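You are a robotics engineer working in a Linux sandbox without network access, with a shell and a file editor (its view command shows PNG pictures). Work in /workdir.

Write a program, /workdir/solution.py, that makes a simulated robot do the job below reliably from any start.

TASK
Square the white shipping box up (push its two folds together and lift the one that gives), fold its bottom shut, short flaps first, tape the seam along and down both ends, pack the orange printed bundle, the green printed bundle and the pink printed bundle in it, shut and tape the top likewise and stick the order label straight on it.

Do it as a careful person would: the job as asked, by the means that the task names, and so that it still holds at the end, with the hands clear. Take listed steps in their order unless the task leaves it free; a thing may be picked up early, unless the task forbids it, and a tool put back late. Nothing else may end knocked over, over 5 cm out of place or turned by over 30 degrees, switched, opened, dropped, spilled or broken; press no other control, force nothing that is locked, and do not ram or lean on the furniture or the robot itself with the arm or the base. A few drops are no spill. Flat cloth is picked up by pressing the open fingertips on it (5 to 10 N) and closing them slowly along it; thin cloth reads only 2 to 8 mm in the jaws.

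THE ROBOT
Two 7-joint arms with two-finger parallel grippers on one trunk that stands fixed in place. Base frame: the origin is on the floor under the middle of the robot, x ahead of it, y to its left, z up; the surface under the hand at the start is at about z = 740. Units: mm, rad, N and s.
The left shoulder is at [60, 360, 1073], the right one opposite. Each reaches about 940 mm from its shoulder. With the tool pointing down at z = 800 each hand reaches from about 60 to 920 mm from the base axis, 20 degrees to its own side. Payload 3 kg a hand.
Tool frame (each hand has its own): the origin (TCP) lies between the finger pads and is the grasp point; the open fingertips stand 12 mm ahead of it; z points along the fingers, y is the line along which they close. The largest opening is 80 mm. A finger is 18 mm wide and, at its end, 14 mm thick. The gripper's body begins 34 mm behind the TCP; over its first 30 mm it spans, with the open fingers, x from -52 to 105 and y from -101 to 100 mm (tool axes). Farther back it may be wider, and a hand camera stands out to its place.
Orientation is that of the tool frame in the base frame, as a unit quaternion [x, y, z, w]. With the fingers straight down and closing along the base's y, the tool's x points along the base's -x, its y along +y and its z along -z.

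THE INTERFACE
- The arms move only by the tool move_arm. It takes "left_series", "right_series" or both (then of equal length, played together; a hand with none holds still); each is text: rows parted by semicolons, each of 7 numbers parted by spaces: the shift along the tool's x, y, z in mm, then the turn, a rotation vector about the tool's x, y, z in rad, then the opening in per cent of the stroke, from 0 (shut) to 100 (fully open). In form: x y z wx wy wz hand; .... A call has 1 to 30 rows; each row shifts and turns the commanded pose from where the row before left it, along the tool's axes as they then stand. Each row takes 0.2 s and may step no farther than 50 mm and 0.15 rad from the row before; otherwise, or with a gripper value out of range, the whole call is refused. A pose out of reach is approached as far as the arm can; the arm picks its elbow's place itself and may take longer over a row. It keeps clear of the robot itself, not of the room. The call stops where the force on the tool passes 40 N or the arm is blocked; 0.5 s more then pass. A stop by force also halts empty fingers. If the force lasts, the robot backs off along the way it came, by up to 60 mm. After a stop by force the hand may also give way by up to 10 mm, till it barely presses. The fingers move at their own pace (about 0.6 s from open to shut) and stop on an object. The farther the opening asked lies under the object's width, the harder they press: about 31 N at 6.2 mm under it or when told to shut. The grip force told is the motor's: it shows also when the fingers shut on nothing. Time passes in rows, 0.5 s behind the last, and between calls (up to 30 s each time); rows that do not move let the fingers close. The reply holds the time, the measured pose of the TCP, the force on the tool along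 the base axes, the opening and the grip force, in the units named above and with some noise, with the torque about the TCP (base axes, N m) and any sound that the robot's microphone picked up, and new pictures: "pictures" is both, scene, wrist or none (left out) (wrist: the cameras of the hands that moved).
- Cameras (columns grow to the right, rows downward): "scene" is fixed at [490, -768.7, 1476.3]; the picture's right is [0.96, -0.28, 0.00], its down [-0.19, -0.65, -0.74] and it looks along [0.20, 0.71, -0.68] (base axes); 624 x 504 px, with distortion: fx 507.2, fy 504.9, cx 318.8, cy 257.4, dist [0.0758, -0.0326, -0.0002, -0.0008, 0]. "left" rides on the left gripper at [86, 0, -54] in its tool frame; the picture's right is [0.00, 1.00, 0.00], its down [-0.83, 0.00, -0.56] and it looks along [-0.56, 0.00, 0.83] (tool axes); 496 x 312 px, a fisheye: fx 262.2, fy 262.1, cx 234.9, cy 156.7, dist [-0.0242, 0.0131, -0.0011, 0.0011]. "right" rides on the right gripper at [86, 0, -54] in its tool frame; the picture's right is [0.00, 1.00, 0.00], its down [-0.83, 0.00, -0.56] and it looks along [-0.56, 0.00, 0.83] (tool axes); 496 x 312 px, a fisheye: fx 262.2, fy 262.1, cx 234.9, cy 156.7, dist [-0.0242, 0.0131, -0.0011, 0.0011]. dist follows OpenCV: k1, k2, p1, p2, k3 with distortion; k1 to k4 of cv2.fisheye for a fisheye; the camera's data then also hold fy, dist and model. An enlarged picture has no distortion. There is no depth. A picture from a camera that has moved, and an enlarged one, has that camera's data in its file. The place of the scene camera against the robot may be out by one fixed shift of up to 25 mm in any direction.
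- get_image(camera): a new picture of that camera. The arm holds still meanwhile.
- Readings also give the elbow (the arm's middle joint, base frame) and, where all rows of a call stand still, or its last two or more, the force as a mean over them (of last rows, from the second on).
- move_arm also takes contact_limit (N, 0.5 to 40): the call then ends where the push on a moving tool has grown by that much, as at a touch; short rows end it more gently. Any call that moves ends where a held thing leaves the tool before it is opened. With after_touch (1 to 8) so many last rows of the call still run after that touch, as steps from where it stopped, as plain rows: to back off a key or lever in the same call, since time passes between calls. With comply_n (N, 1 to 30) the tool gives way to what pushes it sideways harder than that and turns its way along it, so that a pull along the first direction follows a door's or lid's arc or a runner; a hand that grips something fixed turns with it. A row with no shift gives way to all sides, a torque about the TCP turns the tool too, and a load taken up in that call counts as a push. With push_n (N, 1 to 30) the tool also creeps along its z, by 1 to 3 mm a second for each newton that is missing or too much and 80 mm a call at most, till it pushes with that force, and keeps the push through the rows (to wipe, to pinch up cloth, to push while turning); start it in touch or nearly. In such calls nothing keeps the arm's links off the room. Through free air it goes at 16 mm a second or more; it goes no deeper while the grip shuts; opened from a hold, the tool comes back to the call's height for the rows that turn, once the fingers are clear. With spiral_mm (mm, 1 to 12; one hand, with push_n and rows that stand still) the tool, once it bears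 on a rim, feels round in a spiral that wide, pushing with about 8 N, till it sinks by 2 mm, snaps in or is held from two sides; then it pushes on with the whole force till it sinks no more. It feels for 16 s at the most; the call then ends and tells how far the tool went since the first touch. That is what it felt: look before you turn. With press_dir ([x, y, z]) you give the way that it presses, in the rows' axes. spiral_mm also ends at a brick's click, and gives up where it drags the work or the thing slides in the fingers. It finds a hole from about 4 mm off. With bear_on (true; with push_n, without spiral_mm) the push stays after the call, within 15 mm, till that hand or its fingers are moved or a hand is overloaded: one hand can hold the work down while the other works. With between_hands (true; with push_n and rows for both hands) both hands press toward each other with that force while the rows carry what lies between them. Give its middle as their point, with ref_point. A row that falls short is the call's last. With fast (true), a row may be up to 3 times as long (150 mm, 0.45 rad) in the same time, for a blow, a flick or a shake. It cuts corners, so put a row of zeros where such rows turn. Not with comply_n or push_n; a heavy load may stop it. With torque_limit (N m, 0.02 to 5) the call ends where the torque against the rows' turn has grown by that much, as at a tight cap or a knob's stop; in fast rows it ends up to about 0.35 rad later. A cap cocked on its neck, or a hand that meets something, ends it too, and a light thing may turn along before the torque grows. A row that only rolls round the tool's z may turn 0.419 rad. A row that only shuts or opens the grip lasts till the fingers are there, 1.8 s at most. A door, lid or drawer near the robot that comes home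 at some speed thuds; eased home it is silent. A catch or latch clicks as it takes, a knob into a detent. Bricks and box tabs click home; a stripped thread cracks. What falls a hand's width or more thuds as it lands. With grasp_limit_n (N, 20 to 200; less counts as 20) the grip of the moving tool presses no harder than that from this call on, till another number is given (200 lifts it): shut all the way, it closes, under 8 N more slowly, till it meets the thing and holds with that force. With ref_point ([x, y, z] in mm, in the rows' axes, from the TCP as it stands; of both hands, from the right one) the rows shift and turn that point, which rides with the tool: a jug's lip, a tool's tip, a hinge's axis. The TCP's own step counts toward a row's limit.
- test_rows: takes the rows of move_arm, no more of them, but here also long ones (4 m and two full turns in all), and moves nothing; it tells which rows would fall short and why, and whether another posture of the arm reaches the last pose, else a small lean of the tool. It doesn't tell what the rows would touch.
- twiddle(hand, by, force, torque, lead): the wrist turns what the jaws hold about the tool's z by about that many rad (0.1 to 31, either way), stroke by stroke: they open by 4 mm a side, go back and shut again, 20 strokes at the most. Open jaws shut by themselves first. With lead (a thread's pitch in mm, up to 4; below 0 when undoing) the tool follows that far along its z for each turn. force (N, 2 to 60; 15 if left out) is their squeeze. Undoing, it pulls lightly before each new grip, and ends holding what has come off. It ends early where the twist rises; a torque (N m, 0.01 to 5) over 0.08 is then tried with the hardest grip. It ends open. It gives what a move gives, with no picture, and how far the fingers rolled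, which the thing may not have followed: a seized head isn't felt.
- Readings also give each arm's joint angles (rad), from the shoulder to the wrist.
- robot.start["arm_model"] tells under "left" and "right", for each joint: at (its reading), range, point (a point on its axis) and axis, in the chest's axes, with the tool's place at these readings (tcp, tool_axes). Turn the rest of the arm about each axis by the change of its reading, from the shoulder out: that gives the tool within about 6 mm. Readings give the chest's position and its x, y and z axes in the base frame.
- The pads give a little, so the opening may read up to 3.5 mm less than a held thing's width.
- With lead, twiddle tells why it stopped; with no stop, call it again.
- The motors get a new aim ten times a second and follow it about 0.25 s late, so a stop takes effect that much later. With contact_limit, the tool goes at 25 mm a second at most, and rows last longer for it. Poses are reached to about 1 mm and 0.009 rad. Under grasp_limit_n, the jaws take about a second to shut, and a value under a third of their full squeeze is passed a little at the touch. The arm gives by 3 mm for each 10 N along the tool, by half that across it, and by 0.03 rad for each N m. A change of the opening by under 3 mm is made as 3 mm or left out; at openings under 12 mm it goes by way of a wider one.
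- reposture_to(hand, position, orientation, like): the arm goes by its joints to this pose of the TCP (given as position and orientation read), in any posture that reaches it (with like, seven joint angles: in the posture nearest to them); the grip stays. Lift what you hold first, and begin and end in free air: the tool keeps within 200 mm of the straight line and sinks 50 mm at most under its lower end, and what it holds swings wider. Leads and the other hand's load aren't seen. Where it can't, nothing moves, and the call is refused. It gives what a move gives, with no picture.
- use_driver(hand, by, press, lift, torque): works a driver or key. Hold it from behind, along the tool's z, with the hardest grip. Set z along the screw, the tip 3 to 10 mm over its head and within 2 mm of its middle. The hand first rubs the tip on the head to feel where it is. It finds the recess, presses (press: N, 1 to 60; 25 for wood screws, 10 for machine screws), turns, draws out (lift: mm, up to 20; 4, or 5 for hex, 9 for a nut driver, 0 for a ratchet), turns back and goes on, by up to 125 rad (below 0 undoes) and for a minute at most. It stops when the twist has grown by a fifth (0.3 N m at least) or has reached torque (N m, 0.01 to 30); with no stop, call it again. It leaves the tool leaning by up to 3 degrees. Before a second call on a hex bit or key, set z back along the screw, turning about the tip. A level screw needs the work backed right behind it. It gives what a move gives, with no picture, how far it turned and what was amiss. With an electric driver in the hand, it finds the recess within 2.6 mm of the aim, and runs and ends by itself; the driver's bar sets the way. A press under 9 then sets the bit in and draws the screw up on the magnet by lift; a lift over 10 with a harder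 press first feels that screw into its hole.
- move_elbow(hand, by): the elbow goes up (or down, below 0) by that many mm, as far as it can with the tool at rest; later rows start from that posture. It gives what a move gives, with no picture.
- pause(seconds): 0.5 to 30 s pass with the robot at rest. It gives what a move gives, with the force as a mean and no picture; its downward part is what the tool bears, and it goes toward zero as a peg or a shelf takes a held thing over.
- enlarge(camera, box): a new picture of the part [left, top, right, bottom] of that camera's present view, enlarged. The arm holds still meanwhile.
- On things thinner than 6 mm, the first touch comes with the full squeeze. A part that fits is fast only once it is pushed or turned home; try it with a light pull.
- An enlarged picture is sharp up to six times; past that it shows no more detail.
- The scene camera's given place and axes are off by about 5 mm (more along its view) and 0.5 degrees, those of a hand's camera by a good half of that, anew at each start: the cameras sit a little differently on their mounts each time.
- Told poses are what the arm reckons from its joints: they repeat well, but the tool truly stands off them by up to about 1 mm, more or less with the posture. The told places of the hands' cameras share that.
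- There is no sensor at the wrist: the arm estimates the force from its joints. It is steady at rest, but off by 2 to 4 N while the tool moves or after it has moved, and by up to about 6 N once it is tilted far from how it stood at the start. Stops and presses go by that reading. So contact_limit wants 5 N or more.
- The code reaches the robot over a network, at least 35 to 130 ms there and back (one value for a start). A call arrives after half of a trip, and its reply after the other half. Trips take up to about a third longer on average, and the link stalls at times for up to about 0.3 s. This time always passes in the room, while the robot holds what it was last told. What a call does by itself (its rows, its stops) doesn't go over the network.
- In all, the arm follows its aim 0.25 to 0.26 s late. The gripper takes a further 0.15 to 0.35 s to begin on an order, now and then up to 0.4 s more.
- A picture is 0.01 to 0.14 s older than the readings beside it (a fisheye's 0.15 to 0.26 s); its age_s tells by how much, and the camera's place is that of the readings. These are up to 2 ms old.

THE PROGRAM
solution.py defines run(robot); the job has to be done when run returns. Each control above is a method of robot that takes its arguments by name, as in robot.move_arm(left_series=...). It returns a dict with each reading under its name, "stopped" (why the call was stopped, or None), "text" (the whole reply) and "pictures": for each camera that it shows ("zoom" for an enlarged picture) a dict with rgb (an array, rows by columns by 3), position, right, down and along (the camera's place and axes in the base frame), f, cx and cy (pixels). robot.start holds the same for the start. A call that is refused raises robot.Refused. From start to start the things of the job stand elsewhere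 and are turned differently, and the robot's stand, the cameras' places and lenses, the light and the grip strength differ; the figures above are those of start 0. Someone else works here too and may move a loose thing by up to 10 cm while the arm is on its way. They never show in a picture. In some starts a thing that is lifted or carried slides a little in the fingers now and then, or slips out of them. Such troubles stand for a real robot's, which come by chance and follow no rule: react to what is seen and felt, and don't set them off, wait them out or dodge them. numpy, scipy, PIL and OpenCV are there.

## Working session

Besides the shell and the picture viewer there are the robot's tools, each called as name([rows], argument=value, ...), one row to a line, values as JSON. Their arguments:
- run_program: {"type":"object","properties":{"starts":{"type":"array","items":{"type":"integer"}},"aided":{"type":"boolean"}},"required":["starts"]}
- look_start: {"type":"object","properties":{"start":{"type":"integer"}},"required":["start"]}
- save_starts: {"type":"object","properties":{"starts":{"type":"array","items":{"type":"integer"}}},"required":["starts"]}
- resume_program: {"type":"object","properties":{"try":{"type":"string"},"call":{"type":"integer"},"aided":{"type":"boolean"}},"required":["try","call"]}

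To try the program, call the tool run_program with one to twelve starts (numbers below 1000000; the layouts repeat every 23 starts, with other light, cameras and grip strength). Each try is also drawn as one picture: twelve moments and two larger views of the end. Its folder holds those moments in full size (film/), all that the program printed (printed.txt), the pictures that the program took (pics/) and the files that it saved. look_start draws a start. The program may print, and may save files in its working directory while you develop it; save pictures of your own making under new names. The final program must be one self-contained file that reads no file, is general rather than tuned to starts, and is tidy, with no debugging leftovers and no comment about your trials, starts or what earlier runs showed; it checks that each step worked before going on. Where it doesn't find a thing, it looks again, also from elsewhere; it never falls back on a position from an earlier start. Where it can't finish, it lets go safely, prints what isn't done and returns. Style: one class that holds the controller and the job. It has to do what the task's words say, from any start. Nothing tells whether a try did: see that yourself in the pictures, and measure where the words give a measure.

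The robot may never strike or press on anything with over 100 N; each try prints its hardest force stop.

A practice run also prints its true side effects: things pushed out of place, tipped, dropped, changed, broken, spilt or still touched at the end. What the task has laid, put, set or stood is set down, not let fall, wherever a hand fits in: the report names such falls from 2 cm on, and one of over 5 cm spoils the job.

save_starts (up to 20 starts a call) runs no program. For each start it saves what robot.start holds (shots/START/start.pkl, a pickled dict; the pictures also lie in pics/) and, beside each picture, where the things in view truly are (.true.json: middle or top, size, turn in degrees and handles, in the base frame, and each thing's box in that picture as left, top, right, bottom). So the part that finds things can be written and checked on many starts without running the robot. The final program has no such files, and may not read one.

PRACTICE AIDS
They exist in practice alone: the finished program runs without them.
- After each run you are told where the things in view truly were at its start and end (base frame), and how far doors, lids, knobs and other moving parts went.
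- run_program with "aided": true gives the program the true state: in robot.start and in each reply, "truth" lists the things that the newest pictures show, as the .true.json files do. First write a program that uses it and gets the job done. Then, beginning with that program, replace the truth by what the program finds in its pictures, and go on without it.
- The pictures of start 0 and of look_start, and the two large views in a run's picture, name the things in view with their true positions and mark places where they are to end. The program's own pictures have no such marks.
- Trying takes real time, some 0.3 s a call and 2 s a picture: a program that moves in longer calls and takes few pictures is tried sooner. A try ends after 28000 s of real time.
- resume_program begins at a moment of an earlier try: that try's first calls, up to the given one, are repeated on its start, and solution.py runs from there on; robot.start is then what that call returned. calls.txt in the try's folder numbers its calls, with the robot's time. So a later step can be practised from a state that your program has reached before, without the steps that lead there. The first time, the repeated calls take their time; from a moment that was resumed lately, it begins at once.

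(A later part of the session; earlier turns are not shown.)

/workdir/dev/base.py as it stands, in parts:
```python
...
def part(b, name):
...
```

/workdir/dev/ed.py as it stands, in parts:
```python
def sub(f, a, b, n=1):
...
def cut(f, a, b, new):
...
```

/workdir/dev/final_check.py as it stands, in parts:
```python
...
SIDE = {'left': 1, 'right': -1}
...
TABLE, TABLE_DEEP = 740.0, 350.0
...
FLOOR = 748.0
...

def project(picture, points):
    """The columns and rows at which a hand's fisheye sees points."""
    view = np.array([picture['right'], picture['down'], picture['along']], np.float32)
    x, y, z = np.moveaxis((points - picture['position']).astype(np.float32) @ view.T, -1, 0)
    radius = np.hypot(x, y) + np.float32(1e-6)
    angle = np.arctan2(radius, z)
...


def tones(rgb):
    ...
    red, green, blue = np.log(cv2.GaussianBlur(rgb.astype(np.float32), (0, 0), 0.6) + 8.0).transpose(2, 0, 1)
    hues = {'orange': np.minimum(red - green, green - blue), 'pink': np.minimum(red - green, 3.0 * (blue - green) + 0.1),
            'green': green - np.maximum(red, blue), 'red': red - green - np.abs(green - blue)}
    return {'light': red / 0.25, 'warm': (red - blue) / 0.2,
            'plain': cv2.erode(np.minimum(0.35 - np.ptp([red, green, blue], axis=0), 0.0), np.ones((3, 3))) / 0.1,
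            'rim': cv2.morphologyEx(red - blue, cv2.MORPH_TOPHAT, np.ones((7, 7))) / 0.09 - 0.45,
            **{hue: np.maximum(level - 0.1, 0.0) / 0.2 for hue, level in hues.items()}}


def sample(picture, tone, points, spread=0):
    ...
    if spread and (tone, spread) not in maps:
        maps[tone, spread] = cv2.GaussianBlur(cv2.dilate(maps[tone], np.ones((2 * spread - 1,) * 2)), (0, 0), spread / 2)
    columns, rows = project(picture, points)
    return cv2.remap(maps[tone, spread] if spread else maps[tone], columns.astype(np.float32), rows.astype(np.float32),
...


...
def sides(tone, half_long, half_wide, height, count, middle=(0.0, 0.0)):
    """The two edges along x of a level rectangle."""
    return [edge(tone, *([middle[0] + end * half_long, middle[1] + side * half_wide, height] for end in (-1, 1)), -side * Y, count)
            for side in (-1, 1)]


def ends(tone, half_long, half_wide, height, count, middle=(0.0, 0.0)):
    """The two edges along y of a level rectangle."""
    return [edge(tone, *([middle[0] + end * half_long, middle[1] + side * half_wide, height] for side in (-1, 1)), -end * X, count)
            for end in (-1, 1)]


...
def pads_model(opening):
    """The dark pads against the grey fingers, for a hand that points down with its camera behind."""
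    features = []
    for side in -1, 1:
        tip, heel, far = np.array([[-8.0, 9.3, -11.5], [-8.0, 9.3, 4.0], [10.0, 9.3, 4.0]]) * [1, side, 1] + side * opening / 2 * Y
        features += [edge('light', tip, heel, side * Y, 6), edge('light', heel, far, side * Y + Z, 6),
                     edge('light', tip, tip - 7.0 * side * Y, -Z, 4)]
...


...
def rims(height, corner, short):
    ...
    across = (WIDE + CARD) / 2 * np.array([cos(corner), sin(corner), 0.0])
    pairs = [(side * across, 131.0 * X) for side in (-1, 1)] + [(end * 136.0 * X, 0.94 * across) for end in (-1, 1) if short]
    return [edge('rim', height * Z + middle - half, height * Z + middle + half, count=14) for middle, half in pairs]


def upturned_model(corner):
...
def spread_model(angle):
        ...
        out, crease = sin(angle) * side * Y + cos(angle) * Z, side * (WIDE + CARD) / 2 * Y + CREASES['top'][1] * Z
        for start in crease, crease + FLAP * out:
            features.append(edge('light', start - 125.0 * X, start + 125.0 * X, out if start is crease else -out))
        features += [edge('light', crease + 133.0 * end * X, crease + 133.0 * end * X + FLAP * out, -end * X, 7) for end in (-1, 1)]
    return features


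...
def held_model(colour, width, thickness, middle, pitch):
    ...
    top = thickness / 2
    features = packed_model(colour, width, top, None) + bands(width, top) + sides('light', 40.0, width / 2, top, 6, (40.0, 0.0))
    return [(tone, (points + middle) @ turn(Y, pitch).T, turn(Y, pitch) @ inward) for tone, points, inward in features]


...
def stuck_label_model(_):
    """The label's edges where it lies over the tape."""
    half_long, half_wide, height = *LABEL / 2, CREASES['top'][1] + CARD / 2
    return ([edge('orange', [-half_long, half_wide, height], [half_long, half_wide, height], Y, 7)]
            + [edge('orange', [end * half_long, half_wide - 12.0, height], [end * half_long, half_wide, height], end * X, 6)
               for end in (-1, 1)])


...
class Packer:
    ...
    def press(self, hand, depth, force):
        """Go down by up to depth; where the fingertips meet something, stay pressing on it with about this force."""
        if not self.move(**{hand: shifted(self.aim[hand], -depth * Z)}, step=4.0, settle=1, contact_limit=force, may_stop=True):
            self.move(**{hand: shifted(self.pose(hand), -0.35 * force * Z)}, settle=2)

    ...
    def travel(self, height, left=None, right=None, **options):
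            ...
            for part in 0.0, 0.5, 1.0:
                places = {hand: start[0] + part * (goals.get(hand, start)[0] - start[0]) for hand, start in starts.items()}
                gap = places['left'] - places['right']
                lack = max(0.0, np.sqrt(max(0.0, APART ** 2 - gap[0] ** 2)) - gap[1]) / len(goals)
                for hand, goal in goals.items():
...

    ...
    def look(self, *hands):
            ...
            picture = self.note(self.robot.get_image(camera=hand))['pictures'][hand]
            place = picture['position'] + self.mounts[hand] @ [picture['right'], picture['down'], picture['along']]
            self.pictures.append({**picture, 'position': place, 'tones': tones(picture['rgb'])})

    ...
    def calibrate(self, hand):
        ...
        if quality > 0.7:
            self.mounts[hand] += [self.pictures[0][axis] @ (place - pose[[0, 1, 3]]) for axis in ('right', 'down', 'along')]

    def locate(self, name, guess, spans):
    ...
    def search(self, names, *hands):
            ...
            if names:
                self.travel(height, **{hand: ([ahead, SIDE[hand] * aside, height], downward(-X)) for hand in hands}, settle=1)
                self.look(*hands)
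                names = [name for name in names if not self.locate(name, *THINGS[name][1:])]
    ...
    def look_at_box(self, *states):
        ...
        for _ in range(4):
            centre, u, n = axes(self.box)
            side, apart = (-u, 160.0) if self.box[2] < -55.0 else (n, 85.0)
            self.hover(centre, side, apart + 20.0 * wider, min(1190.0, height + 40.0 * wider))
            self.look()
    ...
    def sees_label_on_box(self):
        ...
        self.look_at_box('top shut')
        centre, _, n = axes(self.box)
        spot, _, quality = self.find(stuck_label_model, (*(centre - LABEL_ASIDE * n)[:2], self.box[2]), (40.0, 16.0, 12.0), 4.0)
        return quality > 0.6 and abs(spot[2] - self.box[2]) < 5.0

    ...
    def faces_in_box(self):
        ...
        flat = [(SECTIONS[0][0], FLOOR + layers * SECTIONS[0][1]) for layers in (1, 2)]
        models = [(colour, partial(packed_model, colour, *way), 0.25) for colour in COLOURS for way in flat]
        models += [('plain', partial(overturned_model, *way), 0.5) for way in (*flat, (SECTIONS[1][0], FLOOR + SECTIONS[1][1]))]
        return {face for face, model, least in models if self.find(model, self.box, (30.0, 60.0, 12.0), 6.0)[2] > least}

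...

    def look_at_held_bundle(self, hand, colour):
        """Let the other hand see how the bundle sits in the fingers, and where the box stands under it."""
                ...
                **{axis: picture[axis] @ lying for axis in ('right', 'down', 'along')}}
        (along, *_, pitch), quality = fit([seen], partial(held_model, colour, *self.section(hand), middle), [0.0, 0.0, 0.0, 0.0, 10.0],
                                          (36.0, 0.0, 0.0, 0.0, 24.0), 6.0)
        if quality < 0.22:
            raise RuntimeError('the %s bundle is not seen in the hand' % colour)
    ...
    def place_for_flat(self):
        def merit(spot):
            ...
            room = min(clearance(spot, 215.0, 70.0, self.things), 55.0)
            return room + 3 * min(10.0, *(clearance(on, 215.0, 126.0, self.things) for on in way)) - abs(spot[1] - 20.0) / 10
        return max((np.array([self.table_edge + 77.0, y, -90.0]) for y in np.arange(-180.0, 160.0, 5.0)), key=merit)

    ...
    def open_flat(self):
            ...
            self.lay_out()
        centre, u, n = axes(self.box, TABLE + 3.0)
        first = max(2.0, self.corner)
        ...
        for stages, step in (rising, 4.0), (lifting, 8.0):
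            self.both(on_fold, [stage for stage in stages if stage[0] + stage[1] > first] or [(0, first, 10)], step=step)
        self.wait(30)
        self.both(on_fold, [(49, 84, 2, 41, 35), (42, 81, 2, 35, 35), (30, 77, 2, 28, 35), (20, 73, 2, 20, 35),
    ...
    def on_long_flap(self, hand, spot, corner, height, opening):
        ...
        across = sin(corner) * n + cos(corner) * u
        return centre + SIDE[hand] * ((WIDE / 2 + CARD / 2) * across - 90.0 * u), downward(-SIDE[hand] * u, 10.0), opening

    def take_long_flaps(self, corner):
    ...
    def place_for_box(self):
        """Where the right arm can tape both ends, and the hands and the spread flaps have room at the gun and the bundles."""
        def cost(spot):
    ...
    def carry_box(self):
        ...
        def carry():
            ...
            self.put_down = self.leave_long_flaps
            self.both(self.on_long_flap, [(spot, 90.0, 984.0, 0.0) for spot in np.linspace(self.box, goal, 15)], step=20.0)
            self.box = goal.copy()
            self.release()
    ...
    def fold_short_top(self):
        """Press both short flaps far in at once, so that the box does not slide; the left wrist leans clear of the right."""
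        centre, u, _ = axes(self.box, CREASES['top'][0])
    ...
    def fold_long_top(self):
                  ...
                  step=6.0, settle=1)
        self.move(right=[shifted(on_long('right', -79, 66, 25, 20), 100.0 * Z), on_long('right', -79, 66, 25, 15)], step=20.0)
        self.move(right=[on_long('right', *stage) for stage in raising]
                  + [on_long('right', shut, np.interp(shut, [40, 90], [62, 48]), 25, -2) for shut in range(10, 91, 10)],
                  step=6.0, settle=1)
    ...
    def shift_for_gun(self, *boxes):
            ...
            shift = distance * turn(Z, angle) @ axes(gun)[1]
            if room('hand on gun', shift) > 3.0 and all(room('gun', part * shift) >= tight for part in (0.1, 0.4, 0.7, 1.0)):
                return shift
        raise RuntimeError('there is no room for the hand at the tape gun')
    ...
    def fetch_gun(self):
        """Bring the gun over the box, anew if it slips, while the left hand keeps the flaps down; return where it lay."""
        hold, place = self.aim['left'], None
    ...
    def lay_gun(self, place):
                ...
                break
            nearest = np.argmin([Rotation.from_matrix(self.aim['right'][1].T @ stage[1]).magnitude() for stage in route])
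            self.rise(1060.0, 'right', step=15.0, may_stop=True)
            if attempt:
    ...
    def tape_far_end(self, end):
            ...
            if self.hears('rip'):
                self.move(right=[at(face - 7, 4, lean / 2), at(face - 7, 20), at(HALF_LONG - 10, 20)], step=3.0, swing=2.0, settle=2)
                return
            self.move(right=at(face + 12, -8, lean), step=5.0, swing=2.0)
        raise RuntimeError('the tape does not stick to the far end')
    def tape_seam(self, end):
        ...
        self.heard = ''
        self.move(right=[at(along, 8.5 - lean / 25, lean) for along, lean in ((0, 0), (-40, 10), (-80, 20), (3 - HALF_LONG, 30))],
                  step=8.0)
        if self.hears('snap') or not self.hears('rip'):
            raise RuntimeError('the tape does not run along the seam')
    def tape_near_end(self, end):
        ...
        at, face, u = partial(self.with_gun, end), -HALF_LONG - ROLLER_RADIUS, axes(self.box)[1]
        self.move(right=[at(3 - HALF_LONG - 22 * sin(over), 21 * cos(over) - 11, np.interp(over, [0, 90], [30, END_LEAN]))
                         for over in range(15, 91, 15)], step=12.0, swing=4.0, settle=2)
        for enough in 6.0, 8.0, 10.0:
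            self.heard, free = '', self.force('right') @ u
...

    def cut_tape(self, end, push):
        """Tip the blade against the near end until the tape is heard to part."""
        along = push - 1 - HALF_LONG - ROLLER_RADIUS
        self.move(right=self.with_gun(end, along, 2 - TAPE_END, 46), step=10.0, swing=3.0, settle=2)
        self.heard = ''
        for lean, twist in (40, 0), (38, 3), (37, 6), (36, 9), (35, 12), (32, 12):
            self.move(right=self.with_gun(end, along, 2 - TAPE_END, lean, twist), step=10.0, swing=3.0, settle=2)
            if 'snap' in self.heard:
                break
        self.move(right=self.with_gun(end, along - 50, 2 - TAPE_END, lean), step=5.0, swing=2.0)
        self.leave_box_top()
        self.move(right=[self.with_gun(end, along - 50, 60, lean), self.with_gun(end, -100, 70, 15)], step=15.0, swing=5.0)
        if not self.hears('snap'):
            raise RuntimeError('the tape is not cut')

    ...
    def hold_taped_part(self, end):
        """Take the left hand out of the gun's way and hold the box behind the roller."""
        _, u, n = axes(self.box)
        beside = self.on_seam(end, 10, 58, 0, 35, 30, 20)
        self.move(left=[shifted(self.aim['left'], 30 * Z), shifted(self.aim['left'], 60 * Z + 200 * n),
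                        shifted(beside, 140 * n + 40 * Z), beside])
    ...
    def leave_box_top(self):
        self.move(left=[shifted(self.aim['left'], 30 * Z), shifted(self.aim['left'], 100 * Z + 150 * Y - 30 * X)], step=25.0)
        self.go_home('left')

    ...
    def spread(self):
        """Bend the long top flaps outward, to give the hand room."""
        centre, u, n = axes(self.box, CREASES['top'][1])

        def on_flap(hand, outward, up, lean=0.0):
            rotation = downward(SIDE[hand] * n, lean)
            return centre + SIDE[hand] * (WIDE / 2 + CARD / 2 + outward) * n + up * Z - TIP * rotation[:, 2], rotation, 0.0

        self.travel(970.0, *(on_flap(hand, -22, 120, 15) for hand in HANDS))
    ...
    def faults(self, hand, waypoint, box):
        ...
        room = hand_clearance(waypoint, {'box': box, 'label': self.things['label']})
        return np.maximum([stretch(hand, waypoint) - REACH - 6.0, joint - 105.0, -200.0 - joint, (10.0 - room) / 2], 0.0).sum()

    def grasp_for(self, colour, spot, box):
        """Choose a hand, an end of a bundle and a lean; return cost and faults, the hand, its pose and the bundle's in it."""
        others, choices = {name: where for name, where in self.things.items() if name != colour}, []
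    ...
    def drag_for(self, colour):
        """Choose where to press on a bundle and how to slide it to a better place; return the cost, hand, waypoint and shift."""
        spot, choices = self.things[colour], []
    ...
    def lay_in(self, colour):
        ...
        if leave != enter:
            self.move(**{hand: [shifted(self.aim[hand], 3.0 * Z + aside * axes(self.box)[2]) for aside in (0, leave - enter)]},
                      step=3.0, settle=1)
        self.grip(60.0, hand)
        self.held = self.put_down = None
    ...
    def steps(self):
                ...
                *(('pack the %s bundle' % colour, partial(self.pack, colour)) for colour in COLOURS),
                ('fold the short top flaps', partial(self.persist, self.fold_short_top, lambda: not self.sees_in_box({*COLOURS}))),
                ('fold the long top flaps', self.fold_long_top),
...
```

```bash
cd /workdir/dev && cp -r ../src ../src_bak_0450 && cat > tmp_e.py <<'E'
from ed import *
sub('b', """    hues = {'orange': np.minimum(red - green, green - blue), 'pink': np.minimum(red - green, 3.0 * (blue - green) + 0.1),
            'green': green - np.maximum(red, blue), 'red': red - green - np.abs(green - blue)}
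""", """    hues = {'orange': np.minimum(red - green, green - blue),
            'green': green - np.maximum(red, blue),
            'pink': np.minimum(red - green, 3.0 * (blue - green) + 0.1),
            'red': red - green - np.abs(green - blue)}
""")
sub('b', """        maps[tone, spread] = cv2.GaussianBlur(cv2.dilate(maps[tone], np.ones((2 * spread - 1,) * 2)), (0, 0), spread / 2)
""", """        widened = cv2.dilate(maps[tone], np.ones((2 * spread - 1,) * 2))
        maps[tone, spread] = cv2.GaussianBlur(widened, (0, 0), spread / 2)
""")
sub('b', """    return [edge(tone, *([middle[0] + end * half_long, middle[1] + side * half_wide, height] for end in (-1, 1)), -side * Y, count)
            for side in (-1, 1)]
""", """    middles = {side: np.array([*middle, height]) + side * half_wide * Y for side in (-1, 1)}
    return [edge(tone, at - half_long * X, at + half_long * X, -side * Y, count) for side, at in middles.items()]
""")
sub('b', """    return [edge(tone, *([middle[0] + end * half_long, middle[1] + side * half_wide, height] for side in (-1, 1)), -end * X, count)
            for end in (-1, 1)]
""", """    middles = {end: np.array([*middle, height]) + end * half_long * X for end in (-1, 1)}
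    return [edge(tone, at - half_wide * Y, at + half_wide * Y, -end * X, count) for end, at in middles.items()]
""")
sub('b', """    features = []
    for side in -1, 1:
        tip, heel, far = np.array([[-8.0, 9.3, -11.5], [-8.0, 9.3, 4.0], [10.0, 9.3, 4.0]]) * [1, side, 1] + side * opening / 2 * Y
""", """    features, corners = [], np.array([[-8.0, 9.3, -11.5], [-8.0, 9.3, 4.0], [10.0, 9.3, 4.0]]) + opening / 2 * Y
    for side in -1, 1:
        tip, heel, far = corners * [1, side, 1]
""")
sub('b', """    pairs = [(side * across, 131.0 * X) for side in (-1, 1)] + [(end * 136.0 * X, 0.94 * across) for end in (-1, 1) if short]
""", """    pairs = [(side * across, 131.0 * X) for side in (-1, 1)]
    if short:
        pairs += [(end * 136.0 * X, 0.94 * across) for end in (-1, 1)]
""")
sub('b', """        for start in crease, crease + FLAP * out:
            features.append(edge('light', start - 125.0 * X, start + 125.0 * X, out if start is crease else -out))
        features += [edge('light', crease + 133.0 * end * X, crease + 133.0 * end * X + FLAP * out, -end * X, 7) for end in (-1, 1)]
""", """        rim = crease + FLAP * out
        for middle, inward in (crease, out), (rim, -out):
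            features.append(edge('light', middle - 125.0 * X, middle + 125.0 * X, inward))
        for end in -1, 1:
            features.append(edge('light', crease + 133.0 * end * X, rim + 133.0 * end * X, -end * X, 7))
""")
sub('b', """    features = packed_model(colour, width, top, None) + bands(width, top) + sides('light', 40.0, width / 2, top, 6, (40.0, 0.0))
""", """    features = (packed_model(colour, width, top, None) + bands(width, top)
                + sides('light', 40.0, width / 2, top, 6, (40.0, 0.0)))
""")
sub('b', """    half_long, half_wide, height = *LABEL / 2, CREASES['top'][1] + CARD / 2
    return ([edge('orange', [-half_long, half_wide, height], [half_long, half_wide, height], Y, 7)]
            + [edge('orange', [end * half_long, half_wide - 12.0, height], [end * half_long, half_wide, height], end * X, 6)
               for end in (-1, 1)])
""", """    corners = {end: np.array([*(LABEL / 2 * [end, 1]), CREASES['top'][1] + CARD / 2]) for end in (-1, 1)}
    return ([edge('orange', corners[-1], corners[1], Y, 7)]
            + [edge('orange', corner - 12.0 * Y, corner, end * X, 6) for end, corner in corners.items()])
""")
sub('c', """        if not self.move(**{hand: shifted(self.aim[hand], -depth * Z)}, step=4.0, settle=1, contact_limit=force, may_stop=True):
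""", """        deepest = shifted(self.aim[hand], -depth * Z)
        if not self.move(**{hand: deepest}, step=4.0, settle=1, contact_limit=force, may_stop=True):
""")
sub('c', """                places = {hand: start[0] + part * (goals.get(hand, start)[0] - start[0]) for hand, start in starts.items()}
""", """                places = {hand: start[0] + part * (goals.get(hand, start)[0] - start[0])
                          for hand, start in starts.items()}
""")
sub('d', """            self.mounts[hand] += [self.pictures[0][axis] @ (place - pose[[0, 1, 3]]) for axis in ('right', 'down', 'along')]
""", """            self.mounts[hand] += view(self.pictures[0]) @ (place - pose[[0, 1, 3]])
""")
sub('d', "self.mounts[hand] @ [picture['right'], picture['down'], picture['along']]", "self.mounts[hand] @ view(picture)")
sub('b', '''def project(picture, points):''', '''def view(picture):
    """A camera's axes, as rows."""
    return np.array([picture['right'], picture['down'], picture['along']])


def project(picture, points):''')
sub('b', """    view = np.array([picture['right'], picture['down'], picture['along']], np.float32)
    x, y, z = np.moveaxis((points - picture['position']).astype(np.float32) @ view.T, -1, 0)
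""", """    x, y, z = np.moveaxis(np.float32(points - picture['position']) @ np.float32(view(picture)).T, -1, 0)
""")
sub('d', """                self.travel(height, **{hand: ([ahead, SIDE[hand] * aside, height], downward(-X)) for hand in hands}, settle=1)
""", """                lookouts = {hand: ([ahead, SIDE[hand] * aside, height], downward(-X)) for hand in hands}
                self.travel(height, **lookouts, settle=1)
""")
sub('d', """        spot, _, quality = self.find(stuck_label_model, (*(centre - LABEL_ASIDE * n)[:2], self.box[2]), (40.0, 16.0, 12.0), 4.0)
""", """        guess = (*(centre - LABEL_ASIDE * n)[:2], self.box[2])
        spot, _, quality = self.find(stuck_label_model, guess, (40.0, 16.0, 12.0), 4.0)
""")
sub('d', """        models = [(colour, partial(packed_model, colour, *way), 0.25) for colour in COLOURS for way in flat]
        models += [('plain', partial(overturned_model, *way), 0.5) for way in (*flat, (SECTIONS[1][0], FLOOR + SECTIONS[1][1]))]
""", """        on_side = (SECTIONS[1][0], FLOOR + SECTIONS[1][1])
        models = [(colour, partial(packed_model, colour, *way), 0.25) for colour in COLOURS for way in flat]
        models += [('plain', partial(overturned_model, *way), 0.5) for way in (*flat, on_side)]
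""")
sub('d', """        (along, *_, pitch), quality = fit([seen], partial(held_model, colour, *self.section(hand), middle), [0.0, 0.0, 0.0, 0.0, 10.0],
                                          (36.0, 0.0, 0.0, 0.0, 24.0), 6.0)
""", """        model = partial(held_model, colour, *self.section(hand), middle)
        (along, *_, pitch), quality = fit([seen], model, (0.0, 0.0, 0.0, 0.0, 10.0), (36.0, 0.0, 0.0, 0.0, 24.0), 6.0)
""")
sub('e', """            return room + 3 * min(10.0, *(clearance(on, 215.0, 126.0, self.things) for on in way)) - abs(spot[1] - 20.0) / 10
""", """            tightest = min(10.0, *(clearance(on, 215.0, 126.0, self.things) for on in way))
            return room + 3 * tightest - abs(spot[1] - 20.0) / 10

""")
sub('e', "centre, u, n = axes(self.box, TABLE + 3.0)", "centre, u, _ = axes(self.box, TABLE + 3.0)")
sub('e', """            self.both(on_fold, [stage for stage in stages if stage[0] + stage[1] > first] or [(0, first, 10)], step=step)
""", """            ahead = [stage for stage in stages if stage[0] + stage[1] > first]
            self.both(on_fold, ahead or [(0, first, 10)], step=step)
""")
sub('e', """        return centre + SIDE[hand] * ((WIDE / 2 + CARD / 2) * across - 90.0 * u), downward(-SIDE[hand] * u, 10.0), opening
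""", """        point = centre + SIDE[hand] * ((WIDE + CARD) / 2 * across - 90.0 * u)
        return point, downward(-SIDE[hand] * u, 10.0), opening
""")
sub('e', '"""Where the right arm can tape both ends, and the hands and the spread flaps have room at the gun and the bundles."""',
    '"""Where the right arm can tape both ends, and the hands and the spread flaps have room."""')
sub('e', """            self.both(self.on_long_flap, [(spot, 90.0, 984.0, 0.0) for spot in np.linspace(self.box, goal, 15)], step=20.0)
""", """            way = np.linspace(self.box, goal, 15)
            self.both(self.on_long_flap, [(spot, 90.0, 984.0, 0.0) for spot in way], step=20.0)
""")
sub('e', '"""Press both short flaps far in at once, so that the box does not slide; the left wrist leans clear of the right."""',
    '"""Press both short flaps far in at once, so that the box does not slide; the left wrist leans aside."""')
sub('e', """        self.move(right=[shifted(on_long('right', -79, 66, 25, 20), 100.0 * Z), on_long('right', -79, 66, 25, 15)], step=20.0)
""", """        self.move(right=[shifted(on_long('right', -79, 66, 25, 20), 100.0 * Z), on_long('right', -79, 66, 25, 15)],
                  step=20.0)
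""")
sub('e', """            if room('hand on gun', shift) > 3.0 and all(room('gun', part * shift) >= tight for part in (0.1, 0.4, 0.7, 1.0)):
""", """            way = [part * shift for part in (0.1, 0.4, 0.7, 1.0)]
            if room('hand on gun', shift) > 3.0 and all(room('gun', on) >= tight for on in way):
""")
sub('e', '"""Bring the gun over the box, anew if it slips, while the left hand keeps the flaps down; return where it lay."""',
    '"""Bring the gun, anew if it slips, while the left hand keeps the flaps down; return where it lay."""')
sub('e', """            nearest = np.argmin([Rotation.from_matrix(self.aim['right'][1].T @ stage[1]).magnitude() for stage in route])
""", """            nearest = Rotation.from_matrix([self.aim['right'][1].T @ stage[1] for stage in route]).magnitude().argmin()
""")
sub('e', """                self.move(right=[at(face - 7, 4, lean / 2), at(face - 7, 20), at(HALF_LONG - 10, 20)], step=3.0, swing=2.0, settle=2)
""", """                self.move(right=[at(face - 7, 4, lean / 2), at(face - 7, 20), at(HALF_LONG - 10, 20)],
                          step=3.0, swing=2.0, settle=2)
""")
sub('e', """        self.move(right=[at(along, 8.5 - lean / 25, lean) for along, lean in ((0, 0), (-40, 10), (-80, 20), (3 - HALF_LONG, 30))],
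                  step=8.0)
""", """        stages = (0, 0), (-40, 10), (-80, 20), (3 - HALF_LONG, 30)
        self.move(right=[at(along, 8.5 - lean / 25, lean) for along, lean in stages], step=8.0)
""")
sub('e', """        self.move(right=[at(3 - HALF_LONG - 22 * sin(over), 21 * cos(over) - 11, np.interp(over, [0, 90], [30, END_LEAN]))
                         for over in range(15, 91, 15)], step=12.0, swing=4.0, settle=2)
""", """        swung = [at(3 - HALF_LONG - 22 * sin(over), 21 * cos(over) - 11, np.interp(over, [0, 90], [30, END_LEAN]))
                 for over in range(15, 91, 15)]
        self.move(right=swung, step=12.0, swing=4.0, settle=2)
""")
cut('e', "    def cut_tape(self, end, push):", "        if not self.hears('snap'):\n            raise RuntimeError('the tape is not cut')", '''    def cut_tape(self, end, push):
        """Tip the blade against the near end until the tape is heard to part."""
        at, along = partial(self.with_gun, end), push - 1 - HALF_LONG - ROLLER_RADIUS
        self.move(right=at(along, 2 - TAPE_END, 46), step=10.0, swing=3.0, settle=2)
        self.heard = ''
        for lean, twist in (40, 0), (38, 3), (37, 6), (36, 9), (35, 12), (32, 12):
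            self.move(right=at(along, 2 - TAPE_END, lean, twist), step=10.0, swing=3.0, settle=2)
            if 'snap' in self.heard:
                break
        self.log('cut at' if 'snap' in self.heard else 'NOT CUT', lean)
        self.move(right=at(along - 50, 2 - TAPE_END, lean), step=5.0, swing=2.0)
        self.leave_box_top()
        self.move(right=[at(along - 50, 60, lean), at(-100, 70, 15)], step=15.0, swing=5.0)
''')
sub('e', """        _, u, n = axes(self.box)
        beside = self.on_seam(end, 10, 58, 0, 35, 30, 20)
""", """        n, beside = axes(self.box)[2], self.on_seam(end, 10, 58, 0, 35, 30, 20)
""")
sub('e', """        self.move(left=[shifted(self.aim['left'], 30 * Z), shifted(self.aim['left'], 100 * Z + 150 * Y - 30 * X)], step=25.0)
""", """        self.move(left=[shifted(self.aim['left'], shift) for shift in (30 * Z, 100 * Z + 150 * Y - 30 * X)], step=25.0)
""")
sub('e', """        centre, u, n = axes(self.box)

        def on_wall""", """        centre, _, n = axes(self.box)

        def on_wall""")
sub('e', """        centre, u, n = axes(self.box, CREASES['top'][1])

        def on_flap(hand, outward, up, lean=0.0):
            rotation = downward(SIDE[hand] * n, lean)
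            return centre + SIDE[hand] * (WIDE / 2 + CARD / 2 + outward) * n + up * Z - TIP * rotation[:, 2], rotation, 0.0
""", """        centre, _, n = axes(self.box, CREASES['top'][1])

        def on_flap(hand, outward, up, lean=0.0):
            tip = centre + SIDE[hand] * (WIDE / 2 + CARD / 2 + outward) * n + up * Z
            rotation = downward(SIDE[hand] * n, lean)
            return tip - TIP * rotation[:, 2], rotation, 0.0
""")
sub('e', """        return np.maximum([stretch(hand, waypoint) - REACH - 6.0, joint - 105.0, -200.0 - joint, (10.0 - room) / 2], 0.0).sum()
""", """        excesses = [stretch(hand, waypoint) - REACH - 6.0, joint - 105.0, -200.0 - joint, (10.0 - room) / 2]
        return np.maximum(excesses, 0.0).sum()
""")
sub('e', '"""Choose a hand, an end of a bundle and a lean; return cost and faults, the hand, its pose and the bundle\'s in it."""',
    '"""Choose how to take a bundle; return cost and faults, the hand, its pose and the bundle\'s pose in it."""')
sub('e', '"""Choose where to press on a bundle and how to slide it to a better place; return the cost, hand, waypoint and shift."""',
    '"""Choose how to slide a bundle to a better place; return the cost, the hand, its waypoint and the shift."""')
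sub('e', """            self.move(**{hand: [shifted(self.aim[hand], 3.0 * Z + aside * axes(self.box)[2]) for aside in (0, leave - enter)]},
                      step=3.0, settle=1)
""", """            nudge = [shifted(self.aim[hand], 3.0 * Z + aside * axes(self.box)[2]) for aside in (0, leave - enter)]
            self.move(**{hand: nudge}, step=3.0, settle=1)
""")
sub('e', "partial(self.persist, self.fold_short_top, lambda: not self.sees_in_box({*COLOURS})))", "partial(self.persist, self.fold_short_top, self.sees_bundles_covered))")
sub('d', '''    def look_at_held_bundle(self, hand, colour):''', '''    def sees_bundles_covered(self):
        return not self.sees_in_box(set(COLOURS))

    def look_at_held_bundle(self, hand, colour):''')
E
python3 tmp_e.py && cd .. && cp dev/final_check.py dev/final_old.py && python3 dev/final.py dev/final_check.py && awk 'length>120{print FILENAME": "FNR": "length}' dev/final_check.py; cd dev && cat > tmp_a.py <<'E'
import numpy as np, final_old as A, final_check as B
def same(a,b):
    assert len(a)==len(b)
    for (t,p,i),(T,P,I) in zip(a,b):
        assert t==T and np.allclose(p,P) and ((i is None and I is None) or np.allclose(i,I))
for n,args in dict(pads_model=(79.9,),flat_model=(0,),sleeve_model=(70.,),upturned_model=(88.,),half_shut_model=(0,),upright_model=(0,),spread_model=(75.,),shut_model=(834.,),bundle_model=('pink',0),overturned_model=(42.,768.,0),held_model=('green',42.,28.,np.array([40.,0,2]),9.),gun_model=(0,),label_model=(0,),stuck_label_model=(0,),tape_model=(834.,)).items():
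    same(getattr(A,n)(*args),getattr(B,n)(*args))
import pickle
d=pickle.load(open('../runs/098_start25/v04_box.pkl','rb'))
for p in d['pictures'].values():
    pts=np.random.rand(5,7,3)*100+[700,0,740]
    assert np.allclose(A.project(p,pts),B.project(p,pts)); print(B.project(p,pts)[0].dtype)
print('same')
E
python3 tmp_a.py
```

```text
1527 lines
float32
float32
same
```

```bash
cd /workdir && python3 dev/final.py && python3 -c "import solution" && grep -n "log\|trace\|truth\|open(" solution.py | head
```

```text
1527 lines
185:    red, green, blue = np.log(cv2.GaussianBlur(rgb.astype(np.float32), (0, 0), 0.6) + 8.0).transpose(2, 0, 1)
192:            'rim': cv2.morphologyEx(red - blue, cv2.MORPH_TOPHAT, np.ones((7, 7))) / 0.09 - 0.45,
```

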